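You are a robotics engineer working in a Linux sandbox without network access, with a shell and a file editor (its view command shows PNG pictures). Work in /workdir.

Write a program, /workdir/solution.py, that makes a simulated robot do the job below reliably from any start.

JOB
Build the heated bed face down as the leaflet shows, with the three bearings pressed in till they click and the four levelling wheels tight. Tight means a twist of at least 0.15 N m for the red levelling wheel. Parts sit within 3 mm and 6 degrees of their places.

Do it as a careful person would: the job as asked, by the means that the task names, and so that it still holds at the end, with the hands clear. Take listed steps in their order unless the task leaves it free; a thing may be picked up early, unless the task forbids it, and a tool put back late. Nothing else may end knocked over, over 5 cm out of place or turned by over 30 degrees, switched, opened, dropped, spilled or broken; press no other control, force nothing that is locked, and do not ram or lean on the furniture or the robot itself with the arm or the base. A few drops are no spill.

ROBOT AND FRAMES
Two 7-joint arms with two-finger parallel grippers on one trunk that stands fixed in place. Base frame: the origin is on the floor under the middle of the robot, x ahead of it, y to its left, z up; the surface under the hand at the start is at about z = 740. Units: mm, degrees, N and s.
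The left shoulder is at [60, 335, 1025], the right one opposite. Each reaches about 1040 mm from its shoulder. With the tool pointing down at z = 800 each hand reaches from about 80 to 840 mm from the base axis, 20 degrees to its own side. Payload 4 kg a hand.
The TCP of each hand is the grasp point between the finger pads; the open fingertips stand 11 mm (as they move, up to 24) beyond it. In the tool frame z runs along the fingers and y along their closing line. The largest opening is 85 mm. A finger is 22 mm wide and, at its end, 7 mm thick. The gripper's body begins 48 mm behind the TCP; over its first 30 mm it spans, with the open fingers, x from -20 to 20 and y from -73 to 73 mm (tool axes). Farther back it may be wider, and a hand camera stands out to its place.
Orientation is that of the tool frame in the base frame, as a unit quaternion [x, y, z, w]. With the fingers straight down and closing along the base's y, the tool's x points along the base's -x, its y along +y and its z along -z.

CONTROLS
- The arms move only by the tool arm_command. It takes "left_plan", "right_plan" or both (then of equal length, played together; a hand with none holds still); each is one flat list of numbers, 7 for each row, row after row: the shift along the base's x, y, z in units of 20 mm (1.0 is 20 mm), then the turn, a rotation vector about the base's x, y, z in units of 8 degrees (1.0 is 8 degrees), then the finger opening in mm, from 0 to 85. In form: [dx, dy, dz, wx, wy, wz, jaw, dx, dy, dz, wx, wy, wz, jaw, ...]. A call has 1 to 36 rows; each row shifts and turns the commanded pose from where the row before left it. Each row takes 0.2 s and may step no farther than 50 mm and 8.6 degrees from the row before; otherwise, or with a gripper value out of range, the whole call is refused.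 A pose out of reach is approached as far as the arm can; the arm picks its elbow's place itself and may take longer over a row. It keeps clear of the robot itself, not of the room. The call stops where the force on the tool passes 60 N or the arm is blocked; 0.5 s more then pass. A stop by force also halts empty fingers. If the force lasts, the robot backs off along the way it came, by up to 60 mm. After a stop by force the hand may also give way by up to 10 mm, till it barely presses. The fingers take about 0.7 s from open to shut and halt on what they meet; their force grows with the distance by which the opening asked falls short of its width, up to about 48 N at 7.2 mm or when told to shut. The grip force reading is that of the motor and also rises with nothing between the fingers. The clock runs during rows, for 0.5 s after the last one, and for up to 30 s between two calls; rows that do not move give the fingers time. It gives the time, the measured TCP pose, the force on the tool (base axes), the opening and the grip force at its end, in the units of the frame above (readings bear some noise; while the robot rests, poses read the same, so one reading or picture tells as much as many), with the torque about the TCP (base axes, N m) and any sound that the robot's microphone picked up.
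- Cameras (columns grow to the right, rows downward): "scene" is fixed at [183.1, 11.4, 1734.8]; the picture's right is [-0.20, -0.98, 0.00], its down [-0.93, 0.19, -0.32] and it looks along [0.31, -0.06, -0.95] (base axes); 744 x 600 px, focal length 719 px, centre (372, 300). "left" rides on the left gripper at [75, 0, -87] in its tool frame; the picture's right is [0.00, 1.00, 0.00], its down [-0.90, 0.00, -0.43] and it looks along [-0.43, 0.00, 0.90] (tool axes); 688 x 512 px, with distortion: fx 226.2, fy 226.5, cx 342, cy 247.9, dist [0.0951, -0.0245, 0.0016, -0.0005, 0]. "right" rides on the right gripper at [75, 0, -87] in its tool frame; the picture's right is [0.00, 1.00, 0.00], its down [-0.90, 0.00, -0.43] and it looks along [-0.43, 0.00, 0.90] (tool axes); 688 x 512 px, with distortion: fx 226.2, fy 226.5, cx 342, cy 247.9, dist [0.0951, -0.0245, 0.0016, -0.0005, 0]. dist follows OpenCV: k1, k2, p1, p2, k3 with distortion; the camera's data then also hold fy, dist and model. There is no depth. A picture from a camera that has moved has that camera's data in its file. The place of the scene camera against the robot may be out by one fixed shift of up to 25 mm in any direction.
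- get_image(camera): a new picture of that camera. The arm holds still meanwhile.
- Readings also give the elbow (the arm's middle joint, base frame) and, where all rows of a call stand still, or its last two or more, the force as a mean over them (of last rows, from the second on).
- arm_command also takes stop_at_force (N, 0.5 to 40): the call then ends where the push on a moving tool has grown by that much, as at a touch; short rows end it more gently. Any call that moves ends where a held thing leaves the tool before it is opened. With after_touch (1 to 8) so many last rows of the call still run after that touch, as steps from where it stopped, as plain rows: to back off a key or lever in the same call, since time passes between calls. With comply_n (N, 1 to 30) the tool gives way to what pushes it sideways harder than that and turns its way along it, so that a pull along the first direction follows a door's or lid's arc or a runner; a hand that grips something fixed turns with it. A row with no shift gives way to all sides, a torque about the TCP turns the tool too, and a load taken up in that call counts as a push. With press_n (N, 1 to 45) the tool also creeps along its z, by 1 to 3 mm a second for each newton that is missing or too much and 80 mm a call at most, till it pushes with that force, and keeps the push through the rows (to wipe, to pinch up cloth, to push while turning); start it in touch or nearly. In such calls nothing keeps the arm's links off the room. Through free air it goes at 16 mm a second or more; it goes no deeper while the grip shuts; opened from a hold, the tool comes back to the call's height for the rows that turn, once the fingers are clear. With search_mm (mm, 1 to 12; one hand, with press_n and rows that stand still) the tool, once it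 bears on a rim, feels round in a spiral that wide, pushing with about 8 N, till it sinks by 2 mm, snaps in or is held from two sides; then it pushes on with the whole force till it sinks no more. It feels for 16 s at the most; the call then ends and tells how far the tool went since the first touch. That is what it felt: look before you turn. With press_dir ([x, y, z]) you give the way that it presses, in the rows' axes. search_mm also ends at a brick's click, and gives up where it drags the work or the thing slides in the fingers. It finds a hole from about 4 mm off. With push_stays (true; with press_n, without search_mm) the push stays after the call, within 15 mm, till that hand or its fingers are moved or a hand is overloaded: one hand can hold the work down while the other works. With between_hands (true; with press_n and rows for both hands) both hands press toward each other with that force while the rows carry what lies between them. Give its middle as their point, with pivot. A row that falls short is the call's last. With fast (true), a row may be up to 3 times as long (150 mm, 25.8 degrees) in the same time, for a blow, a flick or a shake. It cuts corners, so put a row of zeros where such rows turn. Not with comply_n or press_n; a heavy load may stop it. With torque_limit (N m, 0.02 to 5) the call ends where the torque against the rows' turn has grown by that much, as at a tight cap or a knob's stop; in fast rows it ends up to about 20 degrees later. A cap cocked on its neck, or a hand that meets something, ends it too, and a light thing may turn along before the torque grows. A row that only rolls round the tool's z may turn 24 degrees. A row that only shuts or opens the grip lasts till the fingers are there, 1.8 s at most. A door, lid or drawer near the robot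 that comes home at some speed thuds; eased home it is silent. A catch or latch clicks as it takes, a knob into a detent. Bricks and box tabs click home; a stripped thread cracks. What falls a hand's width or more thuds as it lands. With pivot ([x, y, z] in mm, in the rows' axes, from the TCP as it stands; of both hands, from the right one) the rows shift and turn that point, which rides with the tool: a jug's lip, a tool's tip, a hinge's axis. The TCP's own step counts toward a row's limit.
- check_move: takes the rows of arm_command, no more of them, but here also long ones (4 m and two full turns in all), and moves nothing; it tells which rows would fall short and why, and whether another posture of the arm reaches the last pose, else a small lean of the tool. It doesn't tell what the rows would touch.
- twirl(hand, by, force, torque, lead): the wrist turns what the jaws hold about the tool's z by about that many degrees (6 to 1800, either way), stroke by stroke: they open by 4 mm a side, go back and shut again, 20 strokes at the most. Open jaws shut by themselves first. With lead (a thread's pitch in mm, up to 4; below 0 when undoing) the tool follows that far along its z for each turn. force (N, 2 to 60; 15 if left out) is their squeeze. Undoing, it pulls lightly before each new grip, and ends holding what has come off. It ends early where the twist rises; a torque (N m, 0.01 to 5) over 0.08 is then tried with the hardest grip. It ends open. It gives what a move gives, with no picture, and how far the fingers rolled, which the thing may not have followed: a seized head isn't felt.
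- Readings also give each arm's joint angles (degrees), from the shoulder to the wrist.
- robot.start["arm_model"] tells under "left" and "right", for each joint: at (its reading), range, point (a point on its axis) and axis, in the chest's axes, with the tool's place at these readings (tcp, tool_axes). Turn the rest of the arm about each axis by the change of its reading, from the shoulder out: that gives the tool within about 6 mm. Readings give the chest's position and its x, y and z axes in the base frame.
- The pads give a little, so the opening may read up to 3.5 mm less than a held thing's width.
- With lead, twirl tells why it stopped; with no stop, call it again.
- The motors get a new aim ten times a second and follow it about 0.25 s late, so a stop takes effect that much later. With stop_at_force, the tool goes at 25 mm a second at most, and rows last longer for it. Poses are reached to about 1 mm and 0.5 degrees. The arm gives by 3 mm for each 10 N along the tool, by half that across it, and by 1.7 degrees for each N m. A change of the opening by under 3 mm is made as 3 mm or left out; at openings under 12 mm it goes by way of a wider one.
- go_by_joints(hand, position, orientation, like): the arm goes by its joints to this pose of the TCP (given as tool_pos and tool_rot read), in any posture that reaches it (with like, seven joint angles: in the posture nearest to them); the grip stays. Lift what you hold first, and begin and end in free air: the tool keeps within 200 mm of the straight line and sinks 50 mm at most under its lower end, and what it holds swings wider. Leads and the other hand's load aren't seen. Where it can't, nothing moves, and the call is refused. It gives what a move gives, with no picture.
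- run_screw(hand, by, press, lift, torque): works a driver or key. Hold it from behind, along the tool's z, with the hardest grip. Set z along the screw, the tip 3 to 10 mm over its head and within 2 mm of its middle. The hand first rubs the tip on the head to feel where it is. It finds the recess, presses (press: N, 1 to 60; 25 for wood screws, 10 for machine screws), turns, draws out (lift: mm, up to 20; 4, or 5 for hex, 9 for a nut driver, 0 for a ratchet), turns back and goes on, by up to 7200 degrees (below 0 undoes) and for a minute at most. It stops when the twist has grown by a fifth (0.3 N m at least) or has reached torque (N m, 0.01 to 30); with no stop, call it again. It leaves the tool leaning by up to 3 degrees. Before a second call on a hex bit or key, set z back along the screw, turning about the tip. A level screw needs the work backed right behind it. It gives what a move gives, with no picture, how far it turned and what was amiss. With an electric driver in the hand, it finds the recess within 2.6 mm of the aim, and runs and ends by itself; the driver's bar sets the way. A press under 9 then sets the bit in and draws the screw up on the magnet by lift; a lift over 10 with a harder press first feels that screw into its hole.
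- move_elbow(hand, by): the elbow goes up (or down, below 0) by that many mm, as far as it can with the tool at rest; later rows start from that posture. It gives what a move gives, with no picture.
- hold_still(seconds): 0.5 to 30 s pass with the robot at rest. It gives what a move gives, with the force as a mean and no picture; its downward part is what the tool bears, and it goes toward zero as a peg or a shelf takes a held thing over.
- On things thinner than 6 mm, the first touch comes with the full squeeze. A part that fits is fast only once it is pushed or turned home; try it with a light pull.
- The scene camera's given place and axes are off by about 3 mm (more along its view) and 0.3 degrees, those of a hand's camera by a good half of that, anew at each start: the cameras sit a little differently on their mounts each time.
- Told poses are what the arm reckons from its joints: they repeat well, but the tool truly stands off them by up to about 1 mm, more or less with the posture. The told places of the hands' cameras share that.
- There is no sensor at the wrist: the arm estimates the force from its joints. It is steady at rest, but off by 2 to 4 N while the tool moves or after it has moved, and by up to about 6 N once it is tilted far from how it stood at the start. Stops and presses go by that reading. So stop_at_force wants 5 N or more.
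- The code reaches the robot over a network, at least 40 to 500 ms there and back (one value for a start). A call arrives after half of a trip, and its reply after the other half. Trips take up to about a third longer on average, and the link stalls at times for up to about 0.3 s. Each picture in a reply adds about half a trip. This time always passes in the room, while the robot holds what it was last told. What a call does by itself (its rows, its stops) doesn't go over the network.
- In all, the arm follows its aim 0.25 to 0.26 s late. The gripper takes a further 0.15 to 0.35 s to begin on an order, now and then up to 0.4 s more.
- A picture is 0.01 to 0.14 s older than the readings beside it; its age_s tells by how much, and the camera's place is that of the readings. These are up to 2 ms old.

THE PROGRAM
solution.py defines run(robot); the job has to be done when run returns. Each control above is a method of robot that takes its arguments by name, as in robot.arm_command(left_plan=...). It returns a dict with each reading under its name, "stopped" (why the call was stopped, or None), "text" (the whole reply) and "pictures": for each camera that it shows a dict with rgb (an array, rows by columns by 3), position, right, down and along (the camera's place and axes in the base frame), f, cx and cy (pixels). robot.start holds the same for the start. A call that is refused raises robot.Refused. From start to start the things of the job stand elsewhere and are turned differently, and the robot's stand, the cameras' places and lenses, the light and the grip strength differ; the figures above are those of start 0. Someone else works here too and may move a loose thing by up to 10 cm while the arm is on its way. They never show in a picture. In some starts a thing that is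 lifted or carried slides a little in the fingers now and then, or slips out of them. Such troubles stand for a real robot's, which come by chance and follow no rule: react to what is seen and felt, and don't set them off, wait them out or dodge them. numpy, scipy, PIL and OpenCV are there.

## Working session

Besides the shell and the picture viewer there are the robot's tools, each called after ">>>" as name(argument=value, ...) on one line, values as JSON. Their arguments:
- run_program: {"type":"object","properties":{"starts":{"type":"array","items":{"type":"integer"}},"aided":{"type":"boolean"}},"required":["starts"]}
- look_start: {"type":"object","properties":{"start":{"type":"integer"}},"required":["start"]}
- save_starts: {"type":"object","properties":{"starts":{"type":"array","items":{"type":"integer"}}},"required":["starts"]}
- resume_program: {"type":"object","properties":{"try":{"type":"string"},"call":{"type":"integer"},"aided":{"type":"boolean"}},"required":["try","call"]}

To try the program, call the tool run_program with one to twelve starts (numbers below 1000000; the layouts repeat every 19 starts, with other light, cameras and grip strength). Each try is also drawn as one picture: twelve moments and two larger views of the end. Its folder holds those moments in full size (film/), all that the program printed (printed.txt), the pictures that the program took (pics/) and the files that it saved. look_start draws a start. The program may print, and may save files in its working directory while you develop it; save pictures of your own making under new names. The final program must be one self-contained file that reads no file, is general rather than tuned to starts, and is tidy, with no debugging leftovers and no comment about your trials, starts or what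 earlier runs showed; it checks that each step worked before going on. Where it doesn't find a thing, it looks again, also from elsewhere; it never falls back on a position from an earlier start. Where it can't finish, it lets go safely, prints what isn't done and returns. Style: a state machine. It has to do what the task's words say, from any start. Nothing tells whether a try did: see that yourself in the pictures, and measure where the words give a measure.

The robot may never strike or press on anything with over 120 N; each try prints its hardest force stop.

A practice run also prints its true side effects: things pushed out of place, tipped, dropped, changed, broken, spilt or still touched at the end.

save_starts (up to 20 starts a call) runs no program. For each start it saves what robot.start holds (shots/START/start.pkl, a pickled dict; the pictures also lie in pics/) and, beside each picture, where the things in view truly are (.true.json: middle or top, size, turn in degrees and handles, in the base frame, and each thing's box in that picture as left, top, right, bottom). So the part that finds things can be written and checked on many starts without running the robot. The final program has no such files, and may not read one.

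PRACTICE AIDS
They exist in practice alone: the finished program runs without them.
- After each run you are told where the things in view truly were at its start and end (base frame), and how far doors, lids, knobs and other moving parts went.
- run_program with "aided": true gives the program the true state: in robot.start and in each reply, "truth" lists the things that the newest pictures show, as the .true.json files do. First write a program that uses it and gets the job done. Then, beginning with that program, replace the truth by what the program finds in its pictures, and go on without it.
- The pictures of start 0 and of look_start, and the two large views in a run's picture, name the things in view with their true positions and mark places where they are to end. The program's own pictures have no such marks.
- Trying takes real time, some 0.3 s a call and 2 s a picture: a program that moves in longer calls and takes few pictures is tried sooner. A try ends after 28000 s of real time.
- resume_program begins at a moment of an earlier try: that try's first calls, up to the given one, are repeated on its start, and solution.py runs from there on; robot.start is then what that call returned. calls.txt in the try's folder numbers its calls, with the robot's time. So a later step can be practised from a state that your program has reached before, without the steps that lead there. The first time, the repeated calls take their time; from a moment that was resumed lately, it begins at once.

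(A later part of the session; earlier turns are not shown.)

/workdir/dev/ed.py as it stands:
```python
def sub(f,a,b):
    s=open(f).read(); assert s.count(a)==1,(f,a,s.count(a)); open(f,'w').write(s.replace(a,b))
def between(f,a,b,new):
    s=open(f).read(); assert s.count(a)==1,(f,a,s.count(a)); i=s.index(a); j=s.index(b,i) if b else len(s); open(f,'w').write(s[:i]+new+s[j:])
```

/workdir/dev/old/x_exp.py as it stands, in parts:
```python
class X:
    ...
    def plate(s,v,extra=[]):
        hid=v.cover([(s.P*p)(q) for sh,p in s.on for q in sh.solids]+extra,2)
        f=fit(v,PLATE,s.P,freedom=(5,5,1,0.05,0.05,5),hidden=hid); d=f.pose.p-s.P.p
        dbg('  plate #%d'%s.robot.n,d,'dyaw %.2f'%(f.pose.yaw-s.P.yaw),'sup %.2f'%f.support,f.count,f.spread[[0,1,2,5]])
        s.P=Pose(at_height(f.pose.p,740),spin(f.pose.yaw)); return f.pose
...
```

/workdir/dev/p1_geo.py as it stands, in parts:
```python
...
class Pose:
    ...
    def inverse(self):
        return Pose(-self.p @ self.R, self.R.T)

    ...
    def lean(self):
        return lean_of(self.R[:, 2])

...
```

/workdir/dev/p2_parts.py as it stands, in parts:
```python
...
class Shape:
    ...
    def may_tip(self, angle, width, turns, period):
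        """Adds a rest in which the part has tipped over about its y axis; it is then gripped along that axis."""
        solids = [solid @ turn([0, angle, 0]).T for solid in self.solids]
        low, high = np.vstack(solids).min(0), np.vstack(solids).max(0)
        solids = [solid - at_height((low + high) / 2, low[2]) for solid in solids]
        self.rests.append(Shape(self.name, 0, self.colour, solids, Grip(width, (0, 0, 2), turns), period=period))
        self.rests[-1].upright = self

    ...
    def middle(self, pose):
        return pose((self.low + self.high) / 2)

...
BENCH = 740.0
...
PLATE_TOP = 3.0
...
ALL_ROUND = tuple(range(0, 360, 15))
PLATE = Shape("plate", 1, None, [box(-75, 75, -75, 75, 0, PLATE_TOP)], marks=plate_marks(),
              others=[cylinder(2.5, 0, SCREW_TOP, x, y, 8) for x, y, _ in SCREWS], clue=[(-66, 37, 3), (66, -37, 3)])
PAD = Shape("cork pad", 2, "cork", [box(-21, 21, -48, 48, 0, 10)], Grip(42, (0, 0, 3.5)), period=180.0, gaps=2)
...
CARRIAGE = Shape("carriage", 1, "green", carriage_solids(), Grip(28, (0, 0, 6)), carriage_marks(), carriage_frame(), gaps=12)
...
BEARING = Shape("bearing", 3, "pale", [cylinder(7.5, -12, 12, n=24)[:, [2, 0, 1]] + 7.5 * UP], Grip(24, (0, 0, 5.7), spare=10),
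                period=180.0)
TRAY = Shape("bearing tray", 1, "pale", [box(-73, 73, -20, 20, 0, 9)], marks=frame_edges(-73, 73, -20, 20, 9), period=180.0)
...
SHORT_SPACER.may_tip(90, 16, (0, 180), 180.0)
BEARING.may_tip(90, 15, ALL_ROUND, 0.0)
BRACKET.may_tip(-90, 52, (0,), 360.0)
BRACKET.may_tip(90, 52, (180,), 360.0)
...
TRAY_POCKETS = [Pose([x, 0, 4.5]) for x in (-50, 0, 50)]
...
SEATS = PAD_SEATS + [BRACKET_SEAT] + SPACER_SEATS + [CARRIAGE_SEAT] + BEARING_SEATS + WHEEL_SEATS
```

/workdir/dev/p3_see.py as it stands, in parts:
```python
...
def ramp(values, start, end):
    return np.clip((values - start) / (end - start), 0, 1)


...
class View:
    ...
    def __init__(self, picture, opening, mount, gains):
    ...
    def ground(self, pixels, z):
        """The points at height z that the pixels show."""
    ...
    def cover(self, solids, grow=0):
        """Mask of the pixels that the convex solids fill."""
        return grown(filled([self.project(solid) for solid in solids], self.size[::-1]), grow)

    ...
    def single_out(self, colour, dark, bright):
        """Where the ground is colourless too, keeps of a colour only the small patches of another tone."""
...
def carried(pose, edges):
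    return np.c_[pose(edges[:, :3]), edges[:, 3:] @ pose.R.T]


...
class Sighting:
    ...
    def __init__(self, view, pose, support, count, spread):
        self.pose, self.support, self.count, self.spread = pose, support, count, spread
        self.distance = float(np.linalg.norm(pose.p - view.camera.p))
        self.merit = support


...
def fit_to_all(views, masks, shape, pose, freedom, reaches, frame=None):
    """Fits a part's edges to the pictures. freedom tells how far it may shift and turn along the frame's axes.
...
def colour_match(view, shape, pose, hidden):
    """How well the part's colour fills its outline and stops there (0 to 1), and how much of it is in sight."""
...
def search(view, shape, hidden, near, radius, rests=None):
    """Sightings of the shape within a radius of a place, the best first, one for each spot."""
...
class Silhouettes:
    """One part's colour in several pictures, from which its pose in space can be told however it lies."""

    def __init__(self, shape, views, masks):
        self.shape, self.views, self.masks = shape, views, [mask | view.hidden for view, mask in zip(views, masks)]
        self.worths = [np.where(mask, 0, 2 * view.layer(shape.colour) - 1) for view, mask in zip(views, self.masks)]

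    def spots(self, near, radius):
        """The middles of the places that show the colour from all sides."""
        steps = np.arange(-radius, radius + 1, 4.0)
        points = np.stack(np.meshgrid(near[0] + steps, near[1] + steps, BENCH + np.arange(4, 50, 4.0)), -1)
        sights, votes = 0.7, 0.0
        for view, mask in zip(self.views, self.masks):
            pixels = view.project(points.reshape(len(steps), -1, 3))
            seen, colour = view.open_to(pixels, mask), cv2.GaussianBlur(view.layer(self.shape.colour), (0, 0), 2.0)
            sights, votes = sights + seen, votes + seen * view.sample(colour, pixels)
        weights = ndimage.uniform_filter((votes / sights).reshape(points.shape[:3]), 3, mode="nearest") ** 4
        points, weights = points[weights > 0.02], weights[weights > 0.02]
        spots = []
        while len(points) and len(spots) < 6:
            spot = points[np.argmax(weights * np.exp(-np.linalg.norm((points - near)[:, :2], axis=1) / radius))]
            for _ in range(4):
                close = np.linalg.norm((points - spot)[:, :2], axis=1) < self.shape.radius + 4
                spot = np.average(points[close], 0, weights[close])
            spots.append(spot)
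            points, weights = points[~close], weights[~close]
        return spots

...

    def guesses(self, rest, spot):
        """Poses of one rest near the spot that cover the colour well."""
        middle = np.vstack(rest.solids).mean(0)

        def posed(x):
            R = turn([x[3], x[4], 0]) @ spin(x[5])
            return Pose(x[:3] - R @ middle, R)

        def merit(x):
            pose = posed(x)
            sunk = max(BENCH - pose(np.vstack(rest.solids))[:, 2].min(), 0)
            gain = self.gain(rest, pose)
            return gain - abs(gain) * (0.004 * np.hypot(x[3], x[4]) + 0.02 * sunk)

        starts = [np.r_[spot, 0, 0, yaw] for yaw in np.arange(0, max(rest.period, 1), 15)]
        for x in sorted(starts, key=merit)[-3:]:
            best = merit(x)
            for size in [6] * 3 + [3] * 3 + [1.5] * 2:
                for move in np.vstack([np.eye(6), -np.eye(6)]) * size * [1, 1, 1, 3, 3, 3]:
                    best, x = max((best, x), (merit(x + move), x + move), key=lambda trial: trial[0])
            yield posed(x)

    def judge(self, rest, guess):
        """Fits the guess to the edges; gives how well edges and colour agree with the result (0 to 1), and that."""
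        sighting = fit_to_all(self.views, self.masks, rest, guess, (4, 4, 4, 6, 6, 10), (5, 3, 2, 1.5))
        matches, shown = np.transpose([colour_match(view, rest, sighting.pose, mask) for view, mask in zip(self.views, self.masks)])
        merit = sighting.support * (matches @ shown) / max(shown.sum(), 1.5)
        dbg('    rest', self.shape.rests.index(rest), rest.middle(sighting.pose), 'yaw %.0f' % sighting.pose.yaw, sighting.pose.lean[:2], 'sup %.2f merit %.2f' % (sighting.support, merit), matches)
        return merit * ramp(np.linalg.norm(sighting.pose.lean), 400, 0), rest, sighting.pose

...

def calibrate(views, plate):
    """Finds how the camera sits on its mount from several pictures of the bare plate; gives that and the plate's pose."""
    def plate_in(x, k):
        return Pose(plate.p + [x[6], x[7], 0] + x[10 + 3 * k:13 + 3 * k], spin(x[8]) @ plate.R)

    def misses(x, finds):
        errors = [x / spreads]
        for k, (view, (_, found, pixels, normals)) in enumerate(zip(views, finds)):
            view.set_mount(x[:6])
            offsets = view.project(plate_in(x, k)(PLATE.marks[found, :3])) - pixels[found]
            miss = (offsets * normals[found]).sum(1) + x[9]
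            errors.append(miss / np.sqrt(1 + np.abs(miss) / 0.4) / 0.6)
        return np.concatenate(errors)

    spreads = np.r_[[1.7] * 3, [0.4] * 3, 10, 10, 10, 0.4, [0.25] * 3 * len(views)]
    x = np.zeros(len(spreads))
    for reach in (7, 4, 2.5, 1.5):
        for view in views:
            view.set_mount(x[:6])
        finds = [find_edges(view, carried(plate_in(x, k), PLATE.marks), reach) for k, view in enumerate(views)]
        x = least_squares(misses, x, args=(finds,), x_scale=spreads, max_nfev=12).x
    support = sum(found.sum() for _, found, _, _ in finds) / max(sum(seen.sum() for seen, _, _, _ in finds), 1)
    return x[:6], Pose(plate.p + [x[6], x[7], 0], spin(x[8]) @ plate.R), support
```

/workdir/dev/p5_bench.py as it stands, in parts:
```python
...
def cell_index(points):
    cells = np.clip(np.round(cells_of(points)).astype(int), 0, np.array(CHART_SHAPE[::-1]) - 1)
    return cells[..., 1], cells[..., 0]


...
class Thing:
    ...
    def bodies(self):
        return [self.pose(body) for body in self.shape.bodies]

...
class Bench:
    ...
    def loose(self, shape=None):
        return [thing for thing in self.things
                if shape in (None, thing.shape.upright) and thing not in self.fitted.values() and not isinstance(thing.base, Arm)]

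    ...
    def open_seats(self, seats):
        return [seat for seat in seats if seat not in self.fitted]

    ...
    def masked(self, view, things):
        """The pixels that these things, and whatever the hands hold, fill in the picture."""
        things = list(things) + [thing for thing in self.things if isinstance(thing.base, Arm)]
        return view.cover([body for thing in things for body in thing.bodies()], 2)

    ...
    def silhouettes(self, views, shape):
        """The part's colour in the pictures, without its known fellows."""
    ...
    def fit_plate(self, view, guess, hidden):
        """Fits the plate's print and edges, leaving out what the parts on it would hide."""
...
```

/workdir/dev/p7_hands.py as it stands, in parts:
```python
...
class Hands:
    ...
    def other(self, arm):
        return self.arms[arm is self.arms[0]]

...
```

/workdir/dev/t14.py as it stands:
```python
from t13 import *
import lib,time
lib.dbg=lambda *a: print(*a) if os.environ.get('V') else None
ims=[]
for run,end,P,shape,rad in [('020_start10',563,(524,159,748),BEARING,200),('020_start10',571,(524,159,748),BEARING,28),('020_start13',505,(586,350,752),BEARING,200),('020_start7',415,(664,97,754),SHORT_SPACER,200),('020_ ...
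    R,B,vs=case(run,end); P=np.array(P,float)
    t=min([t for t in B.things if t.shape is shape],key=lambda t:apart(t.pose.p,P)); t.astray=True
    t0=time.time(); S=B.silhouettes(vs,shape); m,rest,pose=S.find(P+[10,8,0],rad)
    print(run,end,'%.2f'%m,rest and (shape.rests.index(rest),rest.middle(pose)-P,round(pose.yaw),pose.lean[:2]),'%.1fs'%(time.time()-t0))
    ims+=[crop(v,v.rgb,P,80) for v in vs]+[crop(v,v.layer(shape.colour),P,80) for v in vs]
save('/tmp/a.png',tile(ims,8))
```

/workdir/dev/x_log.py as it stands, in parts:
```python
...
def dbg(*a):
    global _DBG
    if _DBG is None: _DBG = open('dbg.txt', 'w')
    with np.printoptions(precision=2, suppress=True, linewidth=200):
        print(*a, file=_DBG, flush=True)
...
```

View /tmp/a.png

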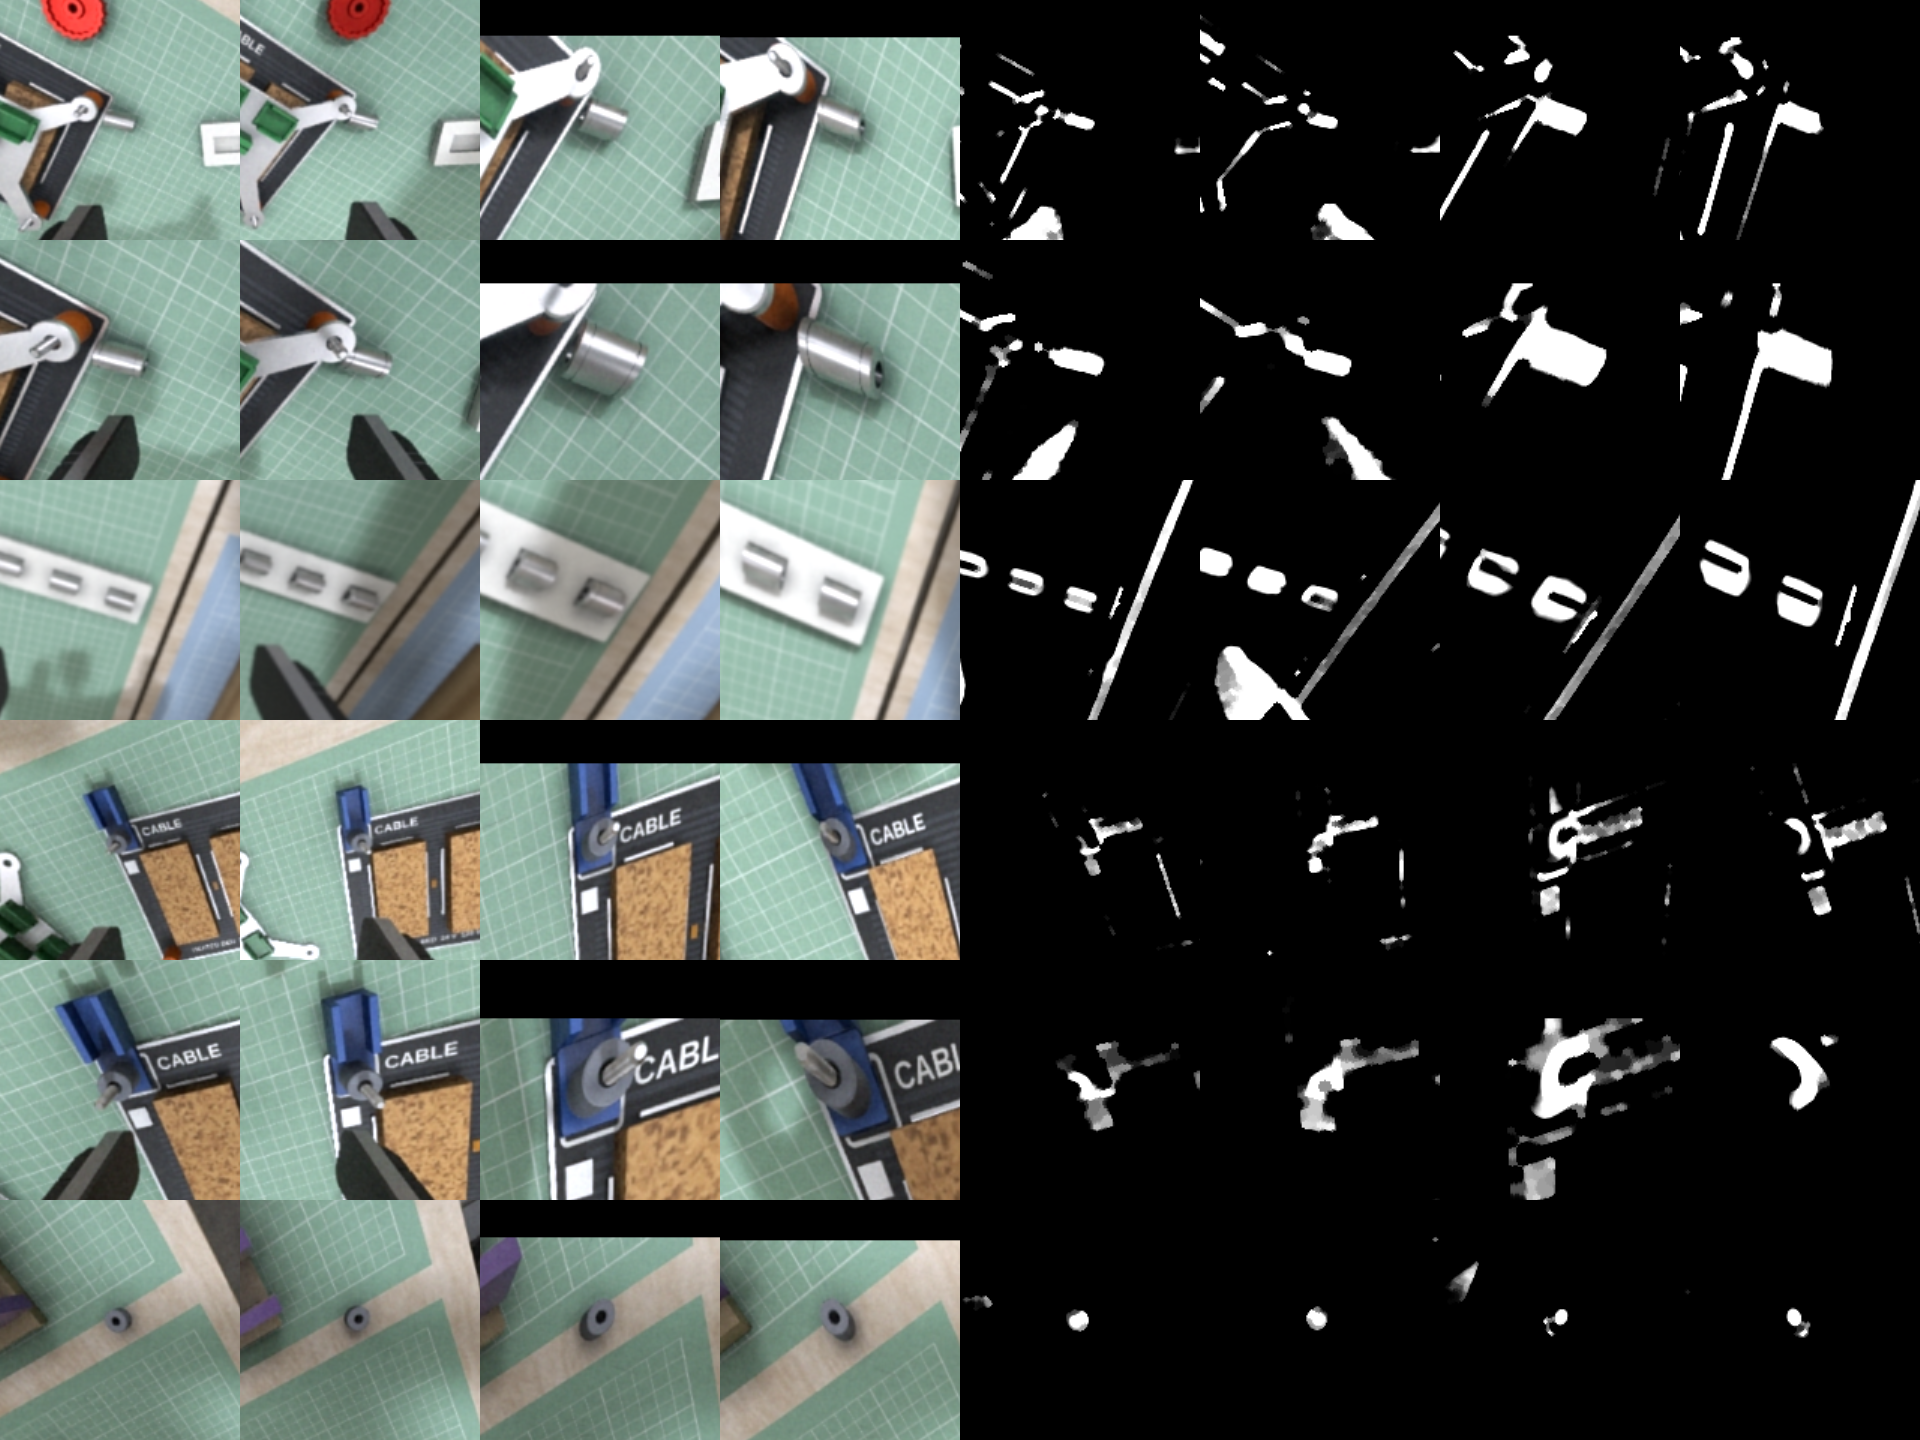

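```bash
cd /workdir/dev; python3 - <<'E'
from ed import *
between('p3_see.py','    def single_out(','def carried(','''    def single_out(self, colour, dark, bright):
        """Where the ground is colourless too, keeps of a colour only the patches of another tone."""
        def filtered(layer, operation, width):
            size = int(width * self.focal[0] / (self.camera.p[2] - BENCH)) | 1
            return cv2.morphologyEx(layer, operation, cv2.getStructuringElement(cv2.MORPH_ELLIPSE, (size, size)))

        light = cv2.GaussianBlur(self.layer("light"), (0, 0), 1.0) + 5
        on_bright = ramp(light / filtered(light, cv2.MORPH_CLOSE, 30), 0.86, 0.76)
        on_dark = ramp(light / np.median(np.append(light[dark & ~bright & (self.layer("pale") > 0.5)], 60)), 1.15, 1.4)
        layer = np.float32(self.layer(colour) * np.select([bright, dark], [on_bright, on_dark], 1.0))
        self.layers[colour] = filtered(filtered(layer, cv2.MORPH_OPEN, 3), cv2.MORPH_CLOSE, 7)


''')
between('p5_bench.py','    def silhouettes(self','    def fit_plate(','''    def silhouettes(self, views, shape):
        """The part's colour in the pictures, without its known fellows and the screws."""
        whites = [body for other in self.things if other.shape in (CARRIAGE, TRAY) for body in other.bodies()]
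        fellows = [other for other in self.things if other.shape is shape and not other.astray]
        sheet, *screws = self.plate.bodies()
        for view in views if shape.colour in ("pale", "grey") else []:
            pixels = np.stack(np.meshgrid(*map(np.arange, view.size)), -1)
            wood = (self.off_mat[cell_index(view.ground(pixels, BENCH))] > 0) & (shape.colour == "pale")
            view.single_out(shape.colour, view.cover([sheet], 2), view.cover(whites, 2) | wood)
        return Silhouettes(shape, views, [self.masked(view, fellows) | view.cover(screws, 1) for view in views])

''')
E
V=1 python3 t14.py > /tmp/o.txt; python3 - <<'E'
import re
L=[]
for l in open('/tmp/o.txt'):
    if l.startswith('    rest'): L.append((float(re.search(r'merit (-?[\d.]+)',l).group(1)),re.sub(' +',' ',l.strip())))
    else:
        for m,x in sorted(L)[::-1][:5]: print('   ',x[:150])
        print(l.strip()); L=[]
E
```

```text
    rest 0 [511.96 45.48 743.8 ] yaw 88 [ 0. -0.79] sup 0.68 merit 0.44 [0.79 0.52 0. 0. ]
    rest 0 [511.92 45.36 743.94] yaw 88 [0.19 1.43] sup 0.67 merit 0.44 [0.8 0.52 0. 0. ]
    rest 0 [511.92 45.35 743.93] yaw 88 [0.19 1.44] sup 0.67 merit 0.44 [0.8 0.52 0. 0. ]
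    rest 0 [511.91 45.39 743.96] yaw 88 [-0.33 -1.37] sup 0.66 merit 0.43 [0.8 0.51 0. 0. ]
    rest 0 [511.91 45.38 743.96] yaw 88 [-0.24 -1.39] sup 0.66 merit 0.43 [0.8 0.52 0. 0. ]
020_start10 563 0.44 (0, array([ -12.04, -113.52,   -4.2 ]), 88, array([ 0.  , -0.79])) 2.4s
    rest 0 [523.13 156.51 749.36] yaw 99 [-17.7 -4.27] sup 0.17 merit 0.10 [0.58 0.6 0.63 0.62]
    rest 0 [523.73 155.57 748.97] yaw 101 [-7.01 -2.77] sup 0.16 merit 0.09 [0.59 0.59 0.57 0.6 ]
    rest 0 [524.73 155.49 748.24] yaw 103 [-3.26 -5.01] sup 0.14 merit 0.08 [0.59 0.55 0.53 0.62]
    rest 1 [522.79 157.05 747.26] yaw -31 [-2.16 6.21] sup 0.15 merit 0.06 [0.19 0.43 0.31 0.73]
    rest 1 [513.82 132.45 778.76] yaw 22 [-11.48 0.84] sup 0.20 merit 0.05 [0.24 0.24 0. 0. ]
020_start10 571 0.10 (0, array([-0.87, -2.49,  1.36]), 99, array([-17.7 ,  -4.27])) 1.2s
    rest 0 [585.06 349.31 751.7 ] yaw 87 [-4.95 3.31] sup 0.57 merit 0.36 [0.86 0.59 0.59 0.47]
    rest 0 [585.05 349.28 751.61] yaw 87 [-5.19 -7.18] sup 0.57 merit 0.36 [0.87 0.59 0.58 0.48]
    rest 0 [585.04 349.3 751.63] yaw 87 [-4.24 0.63] sup 0.57 merit 0.36 [0.86 0.59 0.6 0.47]
    rest 1 [585.03 350.24 749.76] yaw 22 [ 1.94 -6.72] sup 0.26 merit 0.12 [0.71 0.61 0.4 0.1 ]
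    rest 1 [543.28 483.36 746.72] yaw 2 [29.66 47.47] sup 0.22 merit 0.10 [0.37 0.56 0.57 0.35]
020_start13 505 0.36 (0, array([-0.96, -0.7 , -0.37]), 87, array([-4.24,  0.63])) 2.3s
    rest 1 [638.9 106.13 740.75] yaw -9 [-5.57 -6.45] sup 0.50 merit 0.29 [0.32 0.67 0.76 0.55]
    rest 1 [637.79 106.13 741.86] yaw 83 [16.82 -1.57] sup 0.47 merit 0.25 [0.33 0.63 0.66 0.57]
    rest 1 [642.51 104.91 740.19] yaw 162 [19.84 28.94] sup 0.42 merit 0.22 [0.43 0.65 0.6 0.42]
    rest 1 [642.46 105. 741.35] yaw 4 [ 8.23 -31.59] sup 0.42 merit 0.22 [0.43 0.75 0.56 0.37]
    rest 1 [642.46 104.97 741.05] yaw 6 [ 1.63 -30.93] sup 0.39 merit 0.21 [0.43 0.74 0.58 0.36]
020_start7 415 0.28 (1, array([-25.1 ,   9.13, -13.25]), -9, array([-5.57, -6.45])) 2.5s
    rest 0 [665.39 98.27 756.23] yaw -16 [ 11.73 -19.59] sup 0.35 merit 0.14 [0.26 0.26 0.44 0.61]
    rest 1 [663.65 97.7 760. ] yaw 158 [-23.61 2.18] sup 0.28 merit 0.13 [0.29 0.4 0.66 0.5 ]
    rest 1 [663.66 97.69 760.01] yaw 158 [-20.77 0.36] sup 0.26 merit 0.12 [0.29 0.4 0.65 0.51]
    rest 1 [664.51 99.08 759.54] yaw 74 [-16.3 -41.87] sup 0.25 merit 0.10 [0.27 0.46 0.55 0.41]
020_start7 423 0.13 (0, array([1.39, 1.27, 2.23]), -16, array([ 11.73, -19.59])) 0.9s
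    rest 0 [ 471.5 -256.86 744.93] yaw -9 [ 1.18 -1.09] sup 0.68 merit 0.53 [0.81 0.79 0.75 0.77]
    rest 1 [ 471.54 -257.06 752.35] yaw 90 [-13.88 -0.9 ] sup 0.45 merit 0.32 [0.68 0.67 0.73 0.76]
    rest 1 [ 471.25 -257.72 749.63] yaw 38 [-7.61 11.62] sup 0.41 merit 0.30 [0.68 0.71 0.77 0.8 ]
    rest 1 [ 471.45 -256.93 751.58] yaw 83 [1.32 4.05] sup 0.37 merit 0.27 [0.77 0.7 0.78 0.71]
    rest 1 [ 581.97 -369.95 775.2 ] yaw 55 [ 9.85 23.35] sup 0.28 merit 0.12 [0.62 0.23 0. 0. ]
020_start13 413 0.53 (0, array([ 1.5 , -0.86, -2.07]), -9, array([ 1.18, -1.09])) 2.4s
```

```bash
cd /workdir/dev; python3 - <<'E'
from ed import *
sub('p3_see.py','''    def __init__(self, shape, views, masks):
        self.shape, self.views,''','''    def __init__(self, shape, views, masks, floor):
        self.floor = floor
        self.shape, self.views,''')
sub('p3_see.py','''BENCH + np.arange(4, 50, 4.0)), -1)
''','''np.arange(8, 50, 4.0)), -1)
        points[..., 2] += self.floor(points)
''')
sub('p3_see.py','''    def guesses(self, rest, spot):''','''    def sunk(self, rest, pose):
        """How deep the part would lie in what bears it."""
        return max(self.floor(rest.middle(pose)) - pose(np.vstack(rest.solids))[:, 2].min(), 0)

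    def guesses(self, rest, spot):''')
sub('p3_see.py','''            sunk = max(BENCH - pose(np.vstack(rest.solids))[:, 2].min(), 0)
''','')
sub('p3_see.py','+ 0.02 * sunk)','+ 0.05 * self.sunk(rest, pose))')
between('p3_see.py','    def judge(self','def calibrate(','''    def judge(self, rest, pose, freedom):
        """Fits a pose to the edges; gives how well edges and colour agree with the result (0 to 1), and that."""
        support = 0.7
        # Steel mirrors its surroundings, so that its outline says little.
        if rest is not BEARING:
            sighting = fit_to_all(self.views, self.masks, rest, pose, freedom, (5, 3, 2, 1.5))
            pose, support = sighting.pose, sighting.support
        matches, shown = np.transpose([colour_match(view, rest, pose, mask) for view, mask in zip(self.views, self.masks)])
        merit = support * (matches @ shown) / max(shown.sum(), 2.0) * ramp(self.sunk(rest, pose), 7, 2.5)
        dbg('    rest', self.shape.rests.index(rest), rest.middle(pose), 'yaw %.0f' % pose.yaw, pose.lean[:2], 'sup %.2f merit %.2f' % (support, merit), matches)
        return merit * ramp(np.linalg.norm(pose.lean), 400, 0), rest, pose

    def find(self, near, radius, homes):
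        """The merit, rest and pose of the likeliest find within a radius of a place; homes are likelier than others."""
        finds = [self.judge(rest, guess, (4, 4, 4, 6, 6, 10)) for spot in self.spots(near, radius)
                 for rest in self.shape.rests for guess in self.guesses(rest, spot)]
        for home in homes:
            merit, rest, pose = self.judge(self.shape, home, (1, 1, 1, 0.01, 0.01, 10))
            finds.append((merit + min(merit, 0.1), rest, pose))
        return max(finds, key=lambda find: find[0], default=(0.0, None, None))


''')
sub('p2_parts.py','BEARING.may_tip(90, 15, ALL_ROUND, 0.0)\n','')
sub('p5_bench.py','view.cover(screws, 1) for view in views])\n','''view.cover(screws, 1) for view in views], self.floor)

    def floor(self, points):
        """The height of the plate, or of the bench beside it."""
        return BENCH + PLATE_TOP * (np.abs(self.plate.pose.inverse()(points)[..., :2]).max(-1) < PLATE.high[0])

    def homes(self, shape):
        """The poses into which a falling part is guided: its open seats, and the tray's pockets."""
        pockets = [tray.pose * pocket for tray in self.loose(TRAY) for pocket in TRAY_POCKETS if shape is BEARING]
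        return pockets + [self.plate.pose * seat.place for seat in self.open_seats(SEATS) if seat.shape is shape and shape is not PAD]
''')
E
sed -i 's/S.find(P+\[10,8,0\],rad)/S.find(P+[10,8,0],rad,B.homes(shape))/' t14.py
cat > top.py <<'E'
import re,sys
L=[]; n=int(sys.argv[1])
for l in sys.stdin:
    if l.startswith('    rest'): L.append((float(re.search(r'merit (-?[\d.]+)',l).group(1)),re.sub(' +',' ',l.strip())))
    else:
        seen=[]
        for m,x in sorted(L)[::-1]:
            p=[float(v) for v in re.findall(r'-?\d+\.\d*',x)[:2]]
            if len(seen)<n and all(abs(p[0]-q[0])+abs(p[1]-q[1])>8 for q in seen): seen.append(p); print('   ',x[:150])
        print(l.strip()); L=[]
E
V=1 python3 t14.py | python3 top.py 3
```

```text
    rest 0 [523.98 156.7 747.8 ] yaw 105 [0. 0.] sup 0.70 merit 0.46 [0.66 0.63 0.66 0.65]
    rest 0 [511.43 45.25 748.68] yaw 87 [ 0. -4.5] sup 0.70 merit 0.41 [0.63 0.53 0. 0. ]
    rest 0 [541.29 8.48 758.4 ] yaw 46 [ 0. 18.] sup 0.70 merit 0.28 [0.11 0.68 0. 0. ]
020_start10 563 0.46 (0, array([-0.02, -2.3 , -0.2 ]), 104, array([0., 0.])) 1.1s
    rest 0 [524.8 156.43 748.08] yaw 99 [0. 0.] sup 0.70 merit 0.41 [0.61 0.59 0.51 0.63]
    rest 0 [496.61 248.62 752. ] yaw 123 [ 0. -0.] sup 0.70 merit 0.27 [0.45 0.34 0.34 0.41]
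    rest 0 [510.85 145. 780.27] yaw 114 [-27. -31.5] sup 0.70 merit 0.19 [0.28 0.3 0. 0. ]
020_start10 571 0.41 (0, array([ 0.8 , -2.57,  0.08]), 99, array([0., 0.])) 0.8s
    rest 0 [585.26 350.47 749.59] yaw 84 [0. 0.] sup 0.70 merit 0.45 [0.86 0.59 0.62 0.48]
    rest 0 [550.99 476.23 753.19] yaw -177 [0. 0.] sup 0.70 merit 0.32 [0.57 0.47 0.43 0.32]
    rest 0 [562.68 486.81 750.3 ] yaw 60 [4.5 0. ] sup 0.70 merit 0.27 [0.38 0.46 0.47 0.22]
020_start13 505 0.52 (0, array([-1.97,  0.24, -0.  ]), 87, array([-0., -0.])) 1.0s
    rest 1 [663.46 98.11 761.06] yaw 161 [ 19.46 -13.86] sup 0.38 merit 0.17 [0.34 0.41 0.69 0.36]
    rest 1 [535.49 70.36 752.73] yaw 118 [7.25 5.86] sup 0.15 merit 0.05 [0.42 0. 0.27 0.26]
    rest 1 [644.32 105.09 741.75] yaw 170 [0.57 5.99] sup 0.31 merit 0.00 [0.43 0.72 0.46 0.34]
020_start7 415 0.18 (0, array([0.15, 0.88, 0.33]), -96, array([-0.,  0.])) 2.5s
    rest 0 [663.94 97.41 753.6 ] yaw -96 [ 0. -0.] sup 0.37 merit 0.15 [0.26 0.31 0.59 0.43]
020_start7 423 0.25 (0, array([-0.06,  0.41, -0.4 ]), -96, array([ 0., -0.])) 1.3s
    rest 0 [ 471.5 -257.08 744.86] yaw 27 [-0.54 -1.28] sup 0.70 merit 0.55 [0.82 0.79 0.75 0.79]
    rest 1 [ 581.97 -369.95 775.2 ] yaw 55 [ 9.85 23.35] sup 0.28 merit 0.12 [0.62 0.23 0. 0. ]
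    rest 1 [ 297.68 -145.1 779.5 ] yaw 169 [ -1.46 -18.66] sup 0.19 merit 0.05 [0.5 0.01 0. 0.3 ]
020_start13 413 0.55 (0, array([ 1.5 , -1.08, -2.14]), 27, array([-0.54, -1.28])) 3.1s
```

```bash
cd /workdir/runs; python3 - <<'E'
import glob,re
for f in sorted(glob.glob('01[6-9]_*/dbg.txt')+glob.glob('020_*/dbg.txt')):
    st=''
    for l in open(f):
        if l.startswith('=='): st=l.strip()
        m=re.search(r'plate \[.*\] moved \[(.*?)\] yaw (\S+) (\S+) sup (\S+)',l)
        if m:
            v=[float(x) for x in m.group(1).split()]
            if (abs(v[0])+abs(v[1])>4 or abs(float(m.group(3)))>2) and float(m.group(4))>0.8: print(f[:12],st,v,m.group(3),m.group(4))
        if l.startswith(('DRAG','MOVED','  stray')): print(f[:12],st,re.sub(' +',' ',l.strip())[:110])
E
```

```text
016_start0/d == make_room call 11 t=18.6 DRAG right [ 62. -62. 0.] [552.68 -24.11 772.82] -149.99999999999997 to [580. 20. 740.]
016_start0/d == make_room call 11 t=18.6 [-2.8, 8.82, -0.22] 0.12 1.00
016_start0/d == make_room call 11 t=18.6 [2.04, -8.38, -0.42] -7.32 1.00
016_start0/d == make_room call 20 t=43.6 stray long spacer [ 613.92 -112.93 740. ] -> [ 609.36 -106.5 740. ] 0.9803921568627451
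016_start0/d == make_room call 20 t=43.6 stray long spacer [ 665.51 -145.1 740. ] -> [ 660.96 -138.57 740. ] 0.8818181818181818
016_start0/d == make_room call 20 t=43.6 stray short spacer [453.34 -13.82 740. ] -> [449.9 -8.55 740. ] 0.5084745762711864
016_start0/d == make_room call 59 t=97.8 DRAG right [ 62. -62. 0.] [497.61 -12.54 772.82] -149.99999999999997 to [550. 10. 740.]
016_start0/d == calibrate_cameras call 68 t=109.7 [3.75, 1.19, -0.42] -0.01 0.99
016_start0/d == calibrate_cameras call 68 t=109.7 [2.46, -2.73, -0.23] 0.02 0.99
016_start0/d == calibrate_cameras call 68 t=109.7 [-1.6, 2.47, -4.43] 0.00 1.00
016_start17/ == make_room call 11 t=17.6 DRAG right [ 62. -62. 0.] [510.98 -36.03 772.82] -149.99999999999997 to [540. 20. 740.]
016_start17/ == make_room call 11 t=17.6 [4.74, -5.05, 3.31] -5.58 1.00
016_start17/ == calibrate_cameras call 33 t=63.3 [-1.35, -2.94, 3.84] 0.02 1.00
016_start5/d == make_room call 50 t=82.8 DRAG right [-62. -62. 0.] [645.43 -91.36 772.81] -149.99999999999997 to [590. -60. 740.]
016_start5/d == make_room call 50 t=82.8 [12.8, -15.06, 1.7] -13.51 1.00
016_start5/d == make_room call 59 t=100.2 DRAG right [-62. 62. 0.] [557.27 0.85 772.82] -240.0 to [590. -70. 740.]
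016_start5/d == make_room call 59 t=100.2 [4.56, 2.25, 1.97] 2.09 1.00
016_start5/d == calibrate_cameras call 68 t=113.5 [-3.36, -1.77, 1.27] -0.15 1.00
016_start5/d == calibrate_cameras call 68 t=113.5 [0.79, -3.41, 1.45] 0.04 1.00
016_start5/d == calibrate_cameras call 68 t=113.5 [1.88, 2.87, 1.11] -0.06 0.99
016_start5/d == press_bearings call 332 t=555.5 [2.73, -1.65, 0.13] -0.03 1.00
016_start5/d == press_bearings call 354 t=585.3 [2.38, -1.83, 0.01] -0.11 1.00
016_start9/d == make_room call 25 t=53.3 DRAG right [ 62. -62. 0.] [588.27 8.66 772.81] -149.99999999999997 to [600. 50. 740.]
016_start9/d == make_room call 25 t=53.3 [4.41, -3.83, 0.9] -3.92 1.00
016_start9/d == stack_spacers call 175 t=302.2 stray long spacer [ 420.61 -208.03 740. ] -> [ 448.69 -284.29 740. ] 0.9753086419753086
016_start9/d == stack_spacers call 175 t=302.2 MOVED long spacer
016_start9/d == press_bearings call 251 t=416.3 [2.69, -1.65, 0.24] -0.21 1.00
017_start17/ == tighten_wheels call 0 t=0 [14.25, -12.65, 0.04] -17.60 1.00
018_start1/d == make_room call 23 t=46.7 DRAG right [-62. 62. 0.] [589.81 -35.17 772.82] -180.0 to [560. -60. 740.]
018_start1/d == make_room call 23 t=46.7 [3.62, -0.96, 1.67] -0.01 0.99
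018_start1/d == make_room call 23 t=46.7 [0.5, 6.48, 1.92] 4.01 1.00
018_start1/d == calibrate_cameras call 32 t=67.3 [-4.58, -0.69, 1.57] -0.00 0.99
018_start1/d == stack_spacers call 146 t=259.8 stray bearing tray [472.01 192.58 740. ] -> [470.04 195.62 740. ] 0.4513868684384894
018_start1/d == tighten_wheels call 485 t=845.2 [3.02, 2.37, -0.06] -0.41 1.00
018_start2/d == make_room call 35 t=60.4 DRAG right [ 62. -62. 0.] [ 572.68 -132.43 772.82] -149.99999999999997 to [570. -80. 740.]
018_start2/d == make_room call 35 t=60.4 [6.93, -9.0, -1.02] -8.31 1.00
018_start2/d == make_room call 44 t=75.7 DRAG right [ 62. -62. 0.] [ 502.36 -135.85 772.82] -149.99999999999997 to [560. -90. 740.]
018_start2/d == make_room call 44 t=75.7 [1.25, -2.2, -1.05] -2.06 1.00
018_start3/d == make_room call 11 t=19.3 DRAG right [62. 62. 0.] [576.63 39.36 772.82] -149.99999999999997 to [590. 60. 740.]
018_start3/d == make_room call 11 t=19.3 [-0.4, 4.17, -0.89] 2.51 1.00
018_start3/d == lay_pads call 42 t=91.1 stray cork pad [ 664.82 -147.64 740. ] -> [ 574.32 -127.41 740. ] 0.9375
018_start3/d == lay_pads call 42 t=91.1 MOVED cork pad
018_start3/d == tighten_wheels call 368 t=613.1 [-1.05, -3.33, -0.19] -1.03 1.00
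018_start3/d == tighten_wheels call 414 t=719.6 MOVED plate
018_start3/d == recover call 425 t=733.4 [18.93, 80.02, -0.34] -17.47 0.98
018_start3/d == tighten_wheels call 438 t=759.1 [-0.97, -3.29, -0.14] -1.80 1.00
018_start3/d == tighten_wheels call 483 t=858.1 MOVED plate
018_start3/d == tighten_wheels call 496 t=893.3 [-4.83, -14.53, -0.5] 0.07 0.96
018_start3/d == tighten_wheels call 496 t=893.3 MOVED plate
018_start3/d == tighten_wheels call 500 t=896.6 [4.65, 13.26, -0.34] 0.06 0.84
018_start9/d == make_room call 24 t=49.6 DRAG right [ 62. -62. 0.] [588.33 9.81 772.81] -149.99999999999997 to [600. 50. 740.]
018_start9/d == make_room call 24 t=49.6 [7.81, -8.55, 0.83] -7.29 1.00
018_start9/d == make_room call 33 t=65.2 DRAG right [ 62. -62. 0.] [537.3 -9.42 772.82] -149.99999999999997 to [600. 40. 740.]
019_start10/ == make_room call 23 t=51.2 DRAG right [-62. 62. 0.] [577.02 10.99 772.82] -120.0 to [590. 60. 740.]
019_start10/ == make_room call 23 t=51.2 [4.81, -4.18, 1.03] -5.01 1.00
019_start10/ == make_room call 23 t=51.2 [4.81, -4.18, 1.03] -5.01 1.00
019_start10/ == make_room call 23 t=51.2 [4.81, -4.18, 1.03] -5.01 1.00
019_start10/ == make_room call 23 t=51.2 [4.81, -4.18, 1.03] -5.01 1.00
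019_start10/ == lay_pads call 54 t=110.2 stray cork pad [505.13 -60.8 740. ] -> [435.09 -60.74 740. ] 0.9625
019_start10/ == lay_pads call 54 t=110.2 MOVED cork pad
019_start11/ == calibrate_cameras call 11 t=20.0 [2.7, -2.03, -1.43] -0.06 0.99
019_start12/ == make_room call 12 t=29.0 DRAG left [ 62. -62. 0.] [540.33 178.64 772.82] 210.0 to [540. 90. 740.]
019_start12/ == make_room call 12 t=29.0 [-0.79, 3.25, -2.36] -0.02 0.99
019_start12/ == make_room call 12 t=29.0 [-6.51, 21.27, -1.9] 13.27 1.00
019_start12/ == make_room call 12 t=29.0 [-6.51, 21.27, -1.9] 13.27 1.00
019_start12/ == make_room call 12 t=29.0 [-6.51, 21.27, -1.9] 13.27 1.00
019_start12/ == make_room call 12 t=29.0 [-6.51, 21.27, -1.9] 13.27 1.00
019_start12/ == press_bearings call 338 t=614.2 [3.66, -0.64, -0.36] -0.04 1.00
019_start3/d == make_room call 11 t=19.4 DRAG right [62. 62. 0.] [576.6 39.34 772.82] -149.99999999999997 to [590. 60. 740.]
019_start3/d == clamp_bracket call 359 t=599.0 [3.22, -1.84, 0.3] -0.64 1.00
019_start4/d == clamp_bracket call 473 t=766.2 [3.0, -1.23, 0.7] -0.04 1.00
019_start7/d == calibrate_cameras call 11 t=18.0 [2.89, 2.01, 1.49] -0.17 0.99
019_start8/d == make_room call 11 t=18.4 DRAG right [-62. 62. 0.] [549.23 83.3 772.82] -120.00000000000001 to [570. 110. 740.]
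019_start8/d == calibrate_cameras call 20 t=44.8 [-4.38, 1.28, 2.09] -0.01 0.99
019_start9/d == make_room call 24 t=53.1 DRAG right [ 62. -62. 0.] [588.47 8.98 772.81] -149.99999999999997 to [600. 50. 740.]
019_start9/d == make_room call 24 t=53.1 [4.21, -2.96, 0.87] -3.33 1.00
019_start9/d == clamp_bracket call 414 t=629.9 [3.57, 1.21, -0.1] -0.03 1.00
020_start10/ == make_room call 23 t=49.8 DRAG right [-62. 62. 0.] [576.36 10.55 772.82] -120.0 to [590. 60. 740.]
020_start10/ == make_room call 23 t=49.8 [5.42, -6.95, 1.08] -6.41 1.00
020_start10/ == make_room call 23 t=49.8 [5.42, -6.95, 1.08] -6.41 1.00
020_start10/ == make_room call 23 t=49.8 [5.42, -6.95, 1.08] -6.41 1.00
020_start10/ == make_room call 23 t=49.8 [5.42, -6.95, 1.08] -6.41 1.00
020_start10/ == make_room call 32 t=63.3 DRAG left [ 62. -62. 0.] [663.72 107.67 772.82] 30.0 to [600. 60. 740.]
020_start10/ == stack_spacers call 311 t=468.4 [-20.35, 8.82, -0.25] 4.29 1.00
020_start10/ == stack_spacers call 311 t=468.4 [-20.35, 8.82, -0.26] 4.30 1.00
020_start10/ == stack_spacers call 311 t=468.4 [-20.35, 8.82, -0.24] 4.30 1.00
020_start10/ == stack_spacers call 311 t=468.4 [-20.35, 8.82, -0.27] 4.30 1.00
020_start13/ == make_room call 11 t=19.1 stray long spacer [539.64 170.88 740. ] -> [539.64 181.24 740. ] 0.9916666666666667
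020_start13/ == make_room call 23 t=47.6 DRAG right [-62. -62. 0.] [588.16 97.52 772.82] -210.0 to [530. 30. 740.]
020_start13/ == make_room call 23 t=47.6 [12.08, 16.4, 3.91] 14.02 1.00
020_start13/ == make_room call 23 t=47.6 [12.08, 16.4, 3.91] 14.02 1.00
020_start13/ == make_room call 23 t=47.6 [12.08, 16.4, 3.91] 14.02 1.00
020_start13/ == make_room call 23 t=47.6 [12.08, 16.4, 3.91] 14.02 1.00
020_start13/ == make_room call 32 t=68.0 DRAG right [ 62. -62. 0.] [502.5 -32.27 772.82] -120.0 to [530. 40. 740.]
020_start13/ == make_room call 32 t=68.0 [4.81, -2.48, 4.32] -2.36 1.00
020_start13/ == calibrate_cameras call 41 t=81.9 [-3.42, 1.52, 3.84] -0.06 1.00
020_start7/d == calibrate_cameras call 11 t=18.8 [2.74, 1.7, 1.68] -0.13 0.99
```

```bash
cd /workdir/runs; awk '/== retrieve call 2[6-9]|== recover call 2[6-9]/{f=1} /== stack_spacers call 3[2-9]/{f=0} f' 020_start10/dbg.txt | grep -v "rest \|look" | cut -c1-200 | uniq | tail -32; echo; awk '/== tighten_wheels call 368/{f=1} /call 438/{f=0} f' 018_start3/dbg.txt | grep -v "twist" | cut -c1-200 | tail -22
```

```text
== recover call 284 t=431.0
== retrieve call 284 t=431.0
  plate [600.64  59.1  739.96] moved [-0.09 -0.23 -0.04] yaw 83.58 -0.05 sup 0.97 205 [0.23 0.08 0.46 0.1 ]
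  plate [600.81  59.3  739.91] moved [ 0.17  0.2  -0.09] yaw 83.62 0.05 sup 0.97 222 [0.14 0.07 0.46 0.1 ]
LOCATE long spacer 110 [546.15 127.54 740.  ] match 0.76 [([670.0, 114.0, 752.0], 140.0, 0), ([540.0, 118.0, 752.0], -14.0, 0), ([693.0, -131.0, 749.0], -152.0, 0)]
  plate [600.96  59.02 739.78] moved [ 0.15 -0.28 -0.22] yaw 83.56 -0.06 sup 0.98 229 [0.1  0.05 0.15 0.07]
  plate [600.73  59.11 740.16] moved [-0.23  0.09  0.16] yaw 83.62 0.05 sup 0.97 204 [0.06 0.05 0.17 0.07]
LOCATE long spacer 0 [539.16 117.99 751.5 ] match 0.75 [([670.0, 114.0, 752.0], 140.0, 0), ([540.0, 118.0, 752.0], -14.0, 0), ([693.0, -131.0, 749.0], -152.0, 0)]
PICK long spacer left [539.13 117.98 742.84] grasp 135 0 0 0
  spot cost 0.4491245801204205
PUT DOWN long spacer [500.36 169.93 769.66] 138.01036030773017 [ 0.04  0.11 -0.  ]
  #309 t=465.9 arm_command {'stop_at_force': 6} l [501.1, 170.0, 771.0] F [-0.9, -0.8, 2.3] T [0.2, -0.34, 0.19] w 13.9 | stopped in row 6 (left hand): the force on the tool changed by as much as was 
  down [0.32 0.06 1.44] [23.3, 42.6, 5.3, 101.5, -5.9, 36.3, 27.1]
== retrieve call 311 t=468.4
== stack_spacers call 311 t=468.4
PICK long spacer left [500.35 170.12 740.  ] grasp 135 0 0 0
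  found long spacer [498.38 172.06 740.  ] shift [-1.96  1.94 -0.  ] yaw -14.8
  grip w 14.5 held [ 0.73 -0.31 29.93] [ 0.74 -0.22 29.93] turn [-0. -0. -0.] sup 1.00
FIT long spacer [62. 62.  3.] left
  slide [-0.    0.03 -0.01] sup 1.00 
  plate [600.61  58.46 740.05] moved [-0.13 -0.65  0.05] yaw 83.06 -0.56 sup 0.22 39 [0.18 0.14 0.39 0.19]
  plate [580.38  67.93 739.75] moved [-20.35   8.82  -0.25] yaw 87.91 4.29 sup 1.00 197 [0.06 0.05 0.17 0.08]
  plate [580.39  67.93 739.74] moved [-20.35   8.82  -0.26] yaw 87.91 4.30 sup 1.00 199 [0.06 0.05 0.16 0.08]
  plate [580.39  67.93 739.76] moved [-20.35   8.82  -0.24] yaw 87.91 4.30 sup 1.00 196 [0.06 0.05 0.17 0.08]
  plate [580.39  67.93 739.73] moved [-20.35   8.82  -0.27] yaw 87.92 4.30 sup 1.00 202 [0.06 0.05 0.16 0.07]
  slide [-0.   -0.06  0.07] sup 0.96 
  plate [580.34  68.   740.03] moved [-0.05  0.07  0.03] yaw 87.94 0.03 sup 0.99 179 [0.08 0.05 0.18 0.07]
  probe [0. 0.] miss [0.31 0.73] [-0.09  0.33] left 0.04 of 35.0 F [-0.1 -3.5  1.2]
  plate [580.29  68.12 740.15] moved [-0.05  0.12  0.15] yaw 87.98 0.04 sup 0.92 143 [0.07 0.05 0.38 0.08]
  check [0.11 0.19 0.  ] skew 0.0 sup 0.68 match 0.77

== tighten_wheels call 414 t=719.6
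  holding cost -1.0
TURN [62. 62. 27.] right
  #416 look right
  plate [588.02  60.32 739.78] moved [-0.1  -0.15 -0.22] yaw 162.21 0.02 sup 1.00 30 [0.61 0.39 0.77 0.37]
  plate [568.39 -18.88 739.47] moved [-19.72 -79.35  -0.53] yaw 179.90 17.71 sup 0.80 79 [0.44 0.16 0.65 0.16]
MOVED plate
== empty_hands call 416 t=722.7
== tighten_wheels call 416 t=722.7
  holding cost -1.0
TURN [62. 62. 27.] right
  #418 look right
  plate [568.45 -20.03 739.72] moved [ 0.05 -1.15 -0.28] yaw 179.96 0.05 sup 0.80 49 [0.52 0.41 0.82 0.24]
SETBACK the fingers did not close on the wheel
== recover call 425 t=733.4
  #431 look left
  #433 look left
  #436 look right
  #438 look right
  plate [568.89 -23.85 740.3 ] moved [ 0.44 -3.82  0.3 ] yaw 179.68 -0.27 sup 0.24 29 [0.56 0.77 0.95 0.52]
  plate [587.38  59.99 739.66] moved [18.93 80.02 -0.34] yaw 162.49 -17.47 sup 0.98 103 [0.5  0.48 0.94 0.32]
STOCK [] [('bearing tray', [445.0, 242.0])]
```

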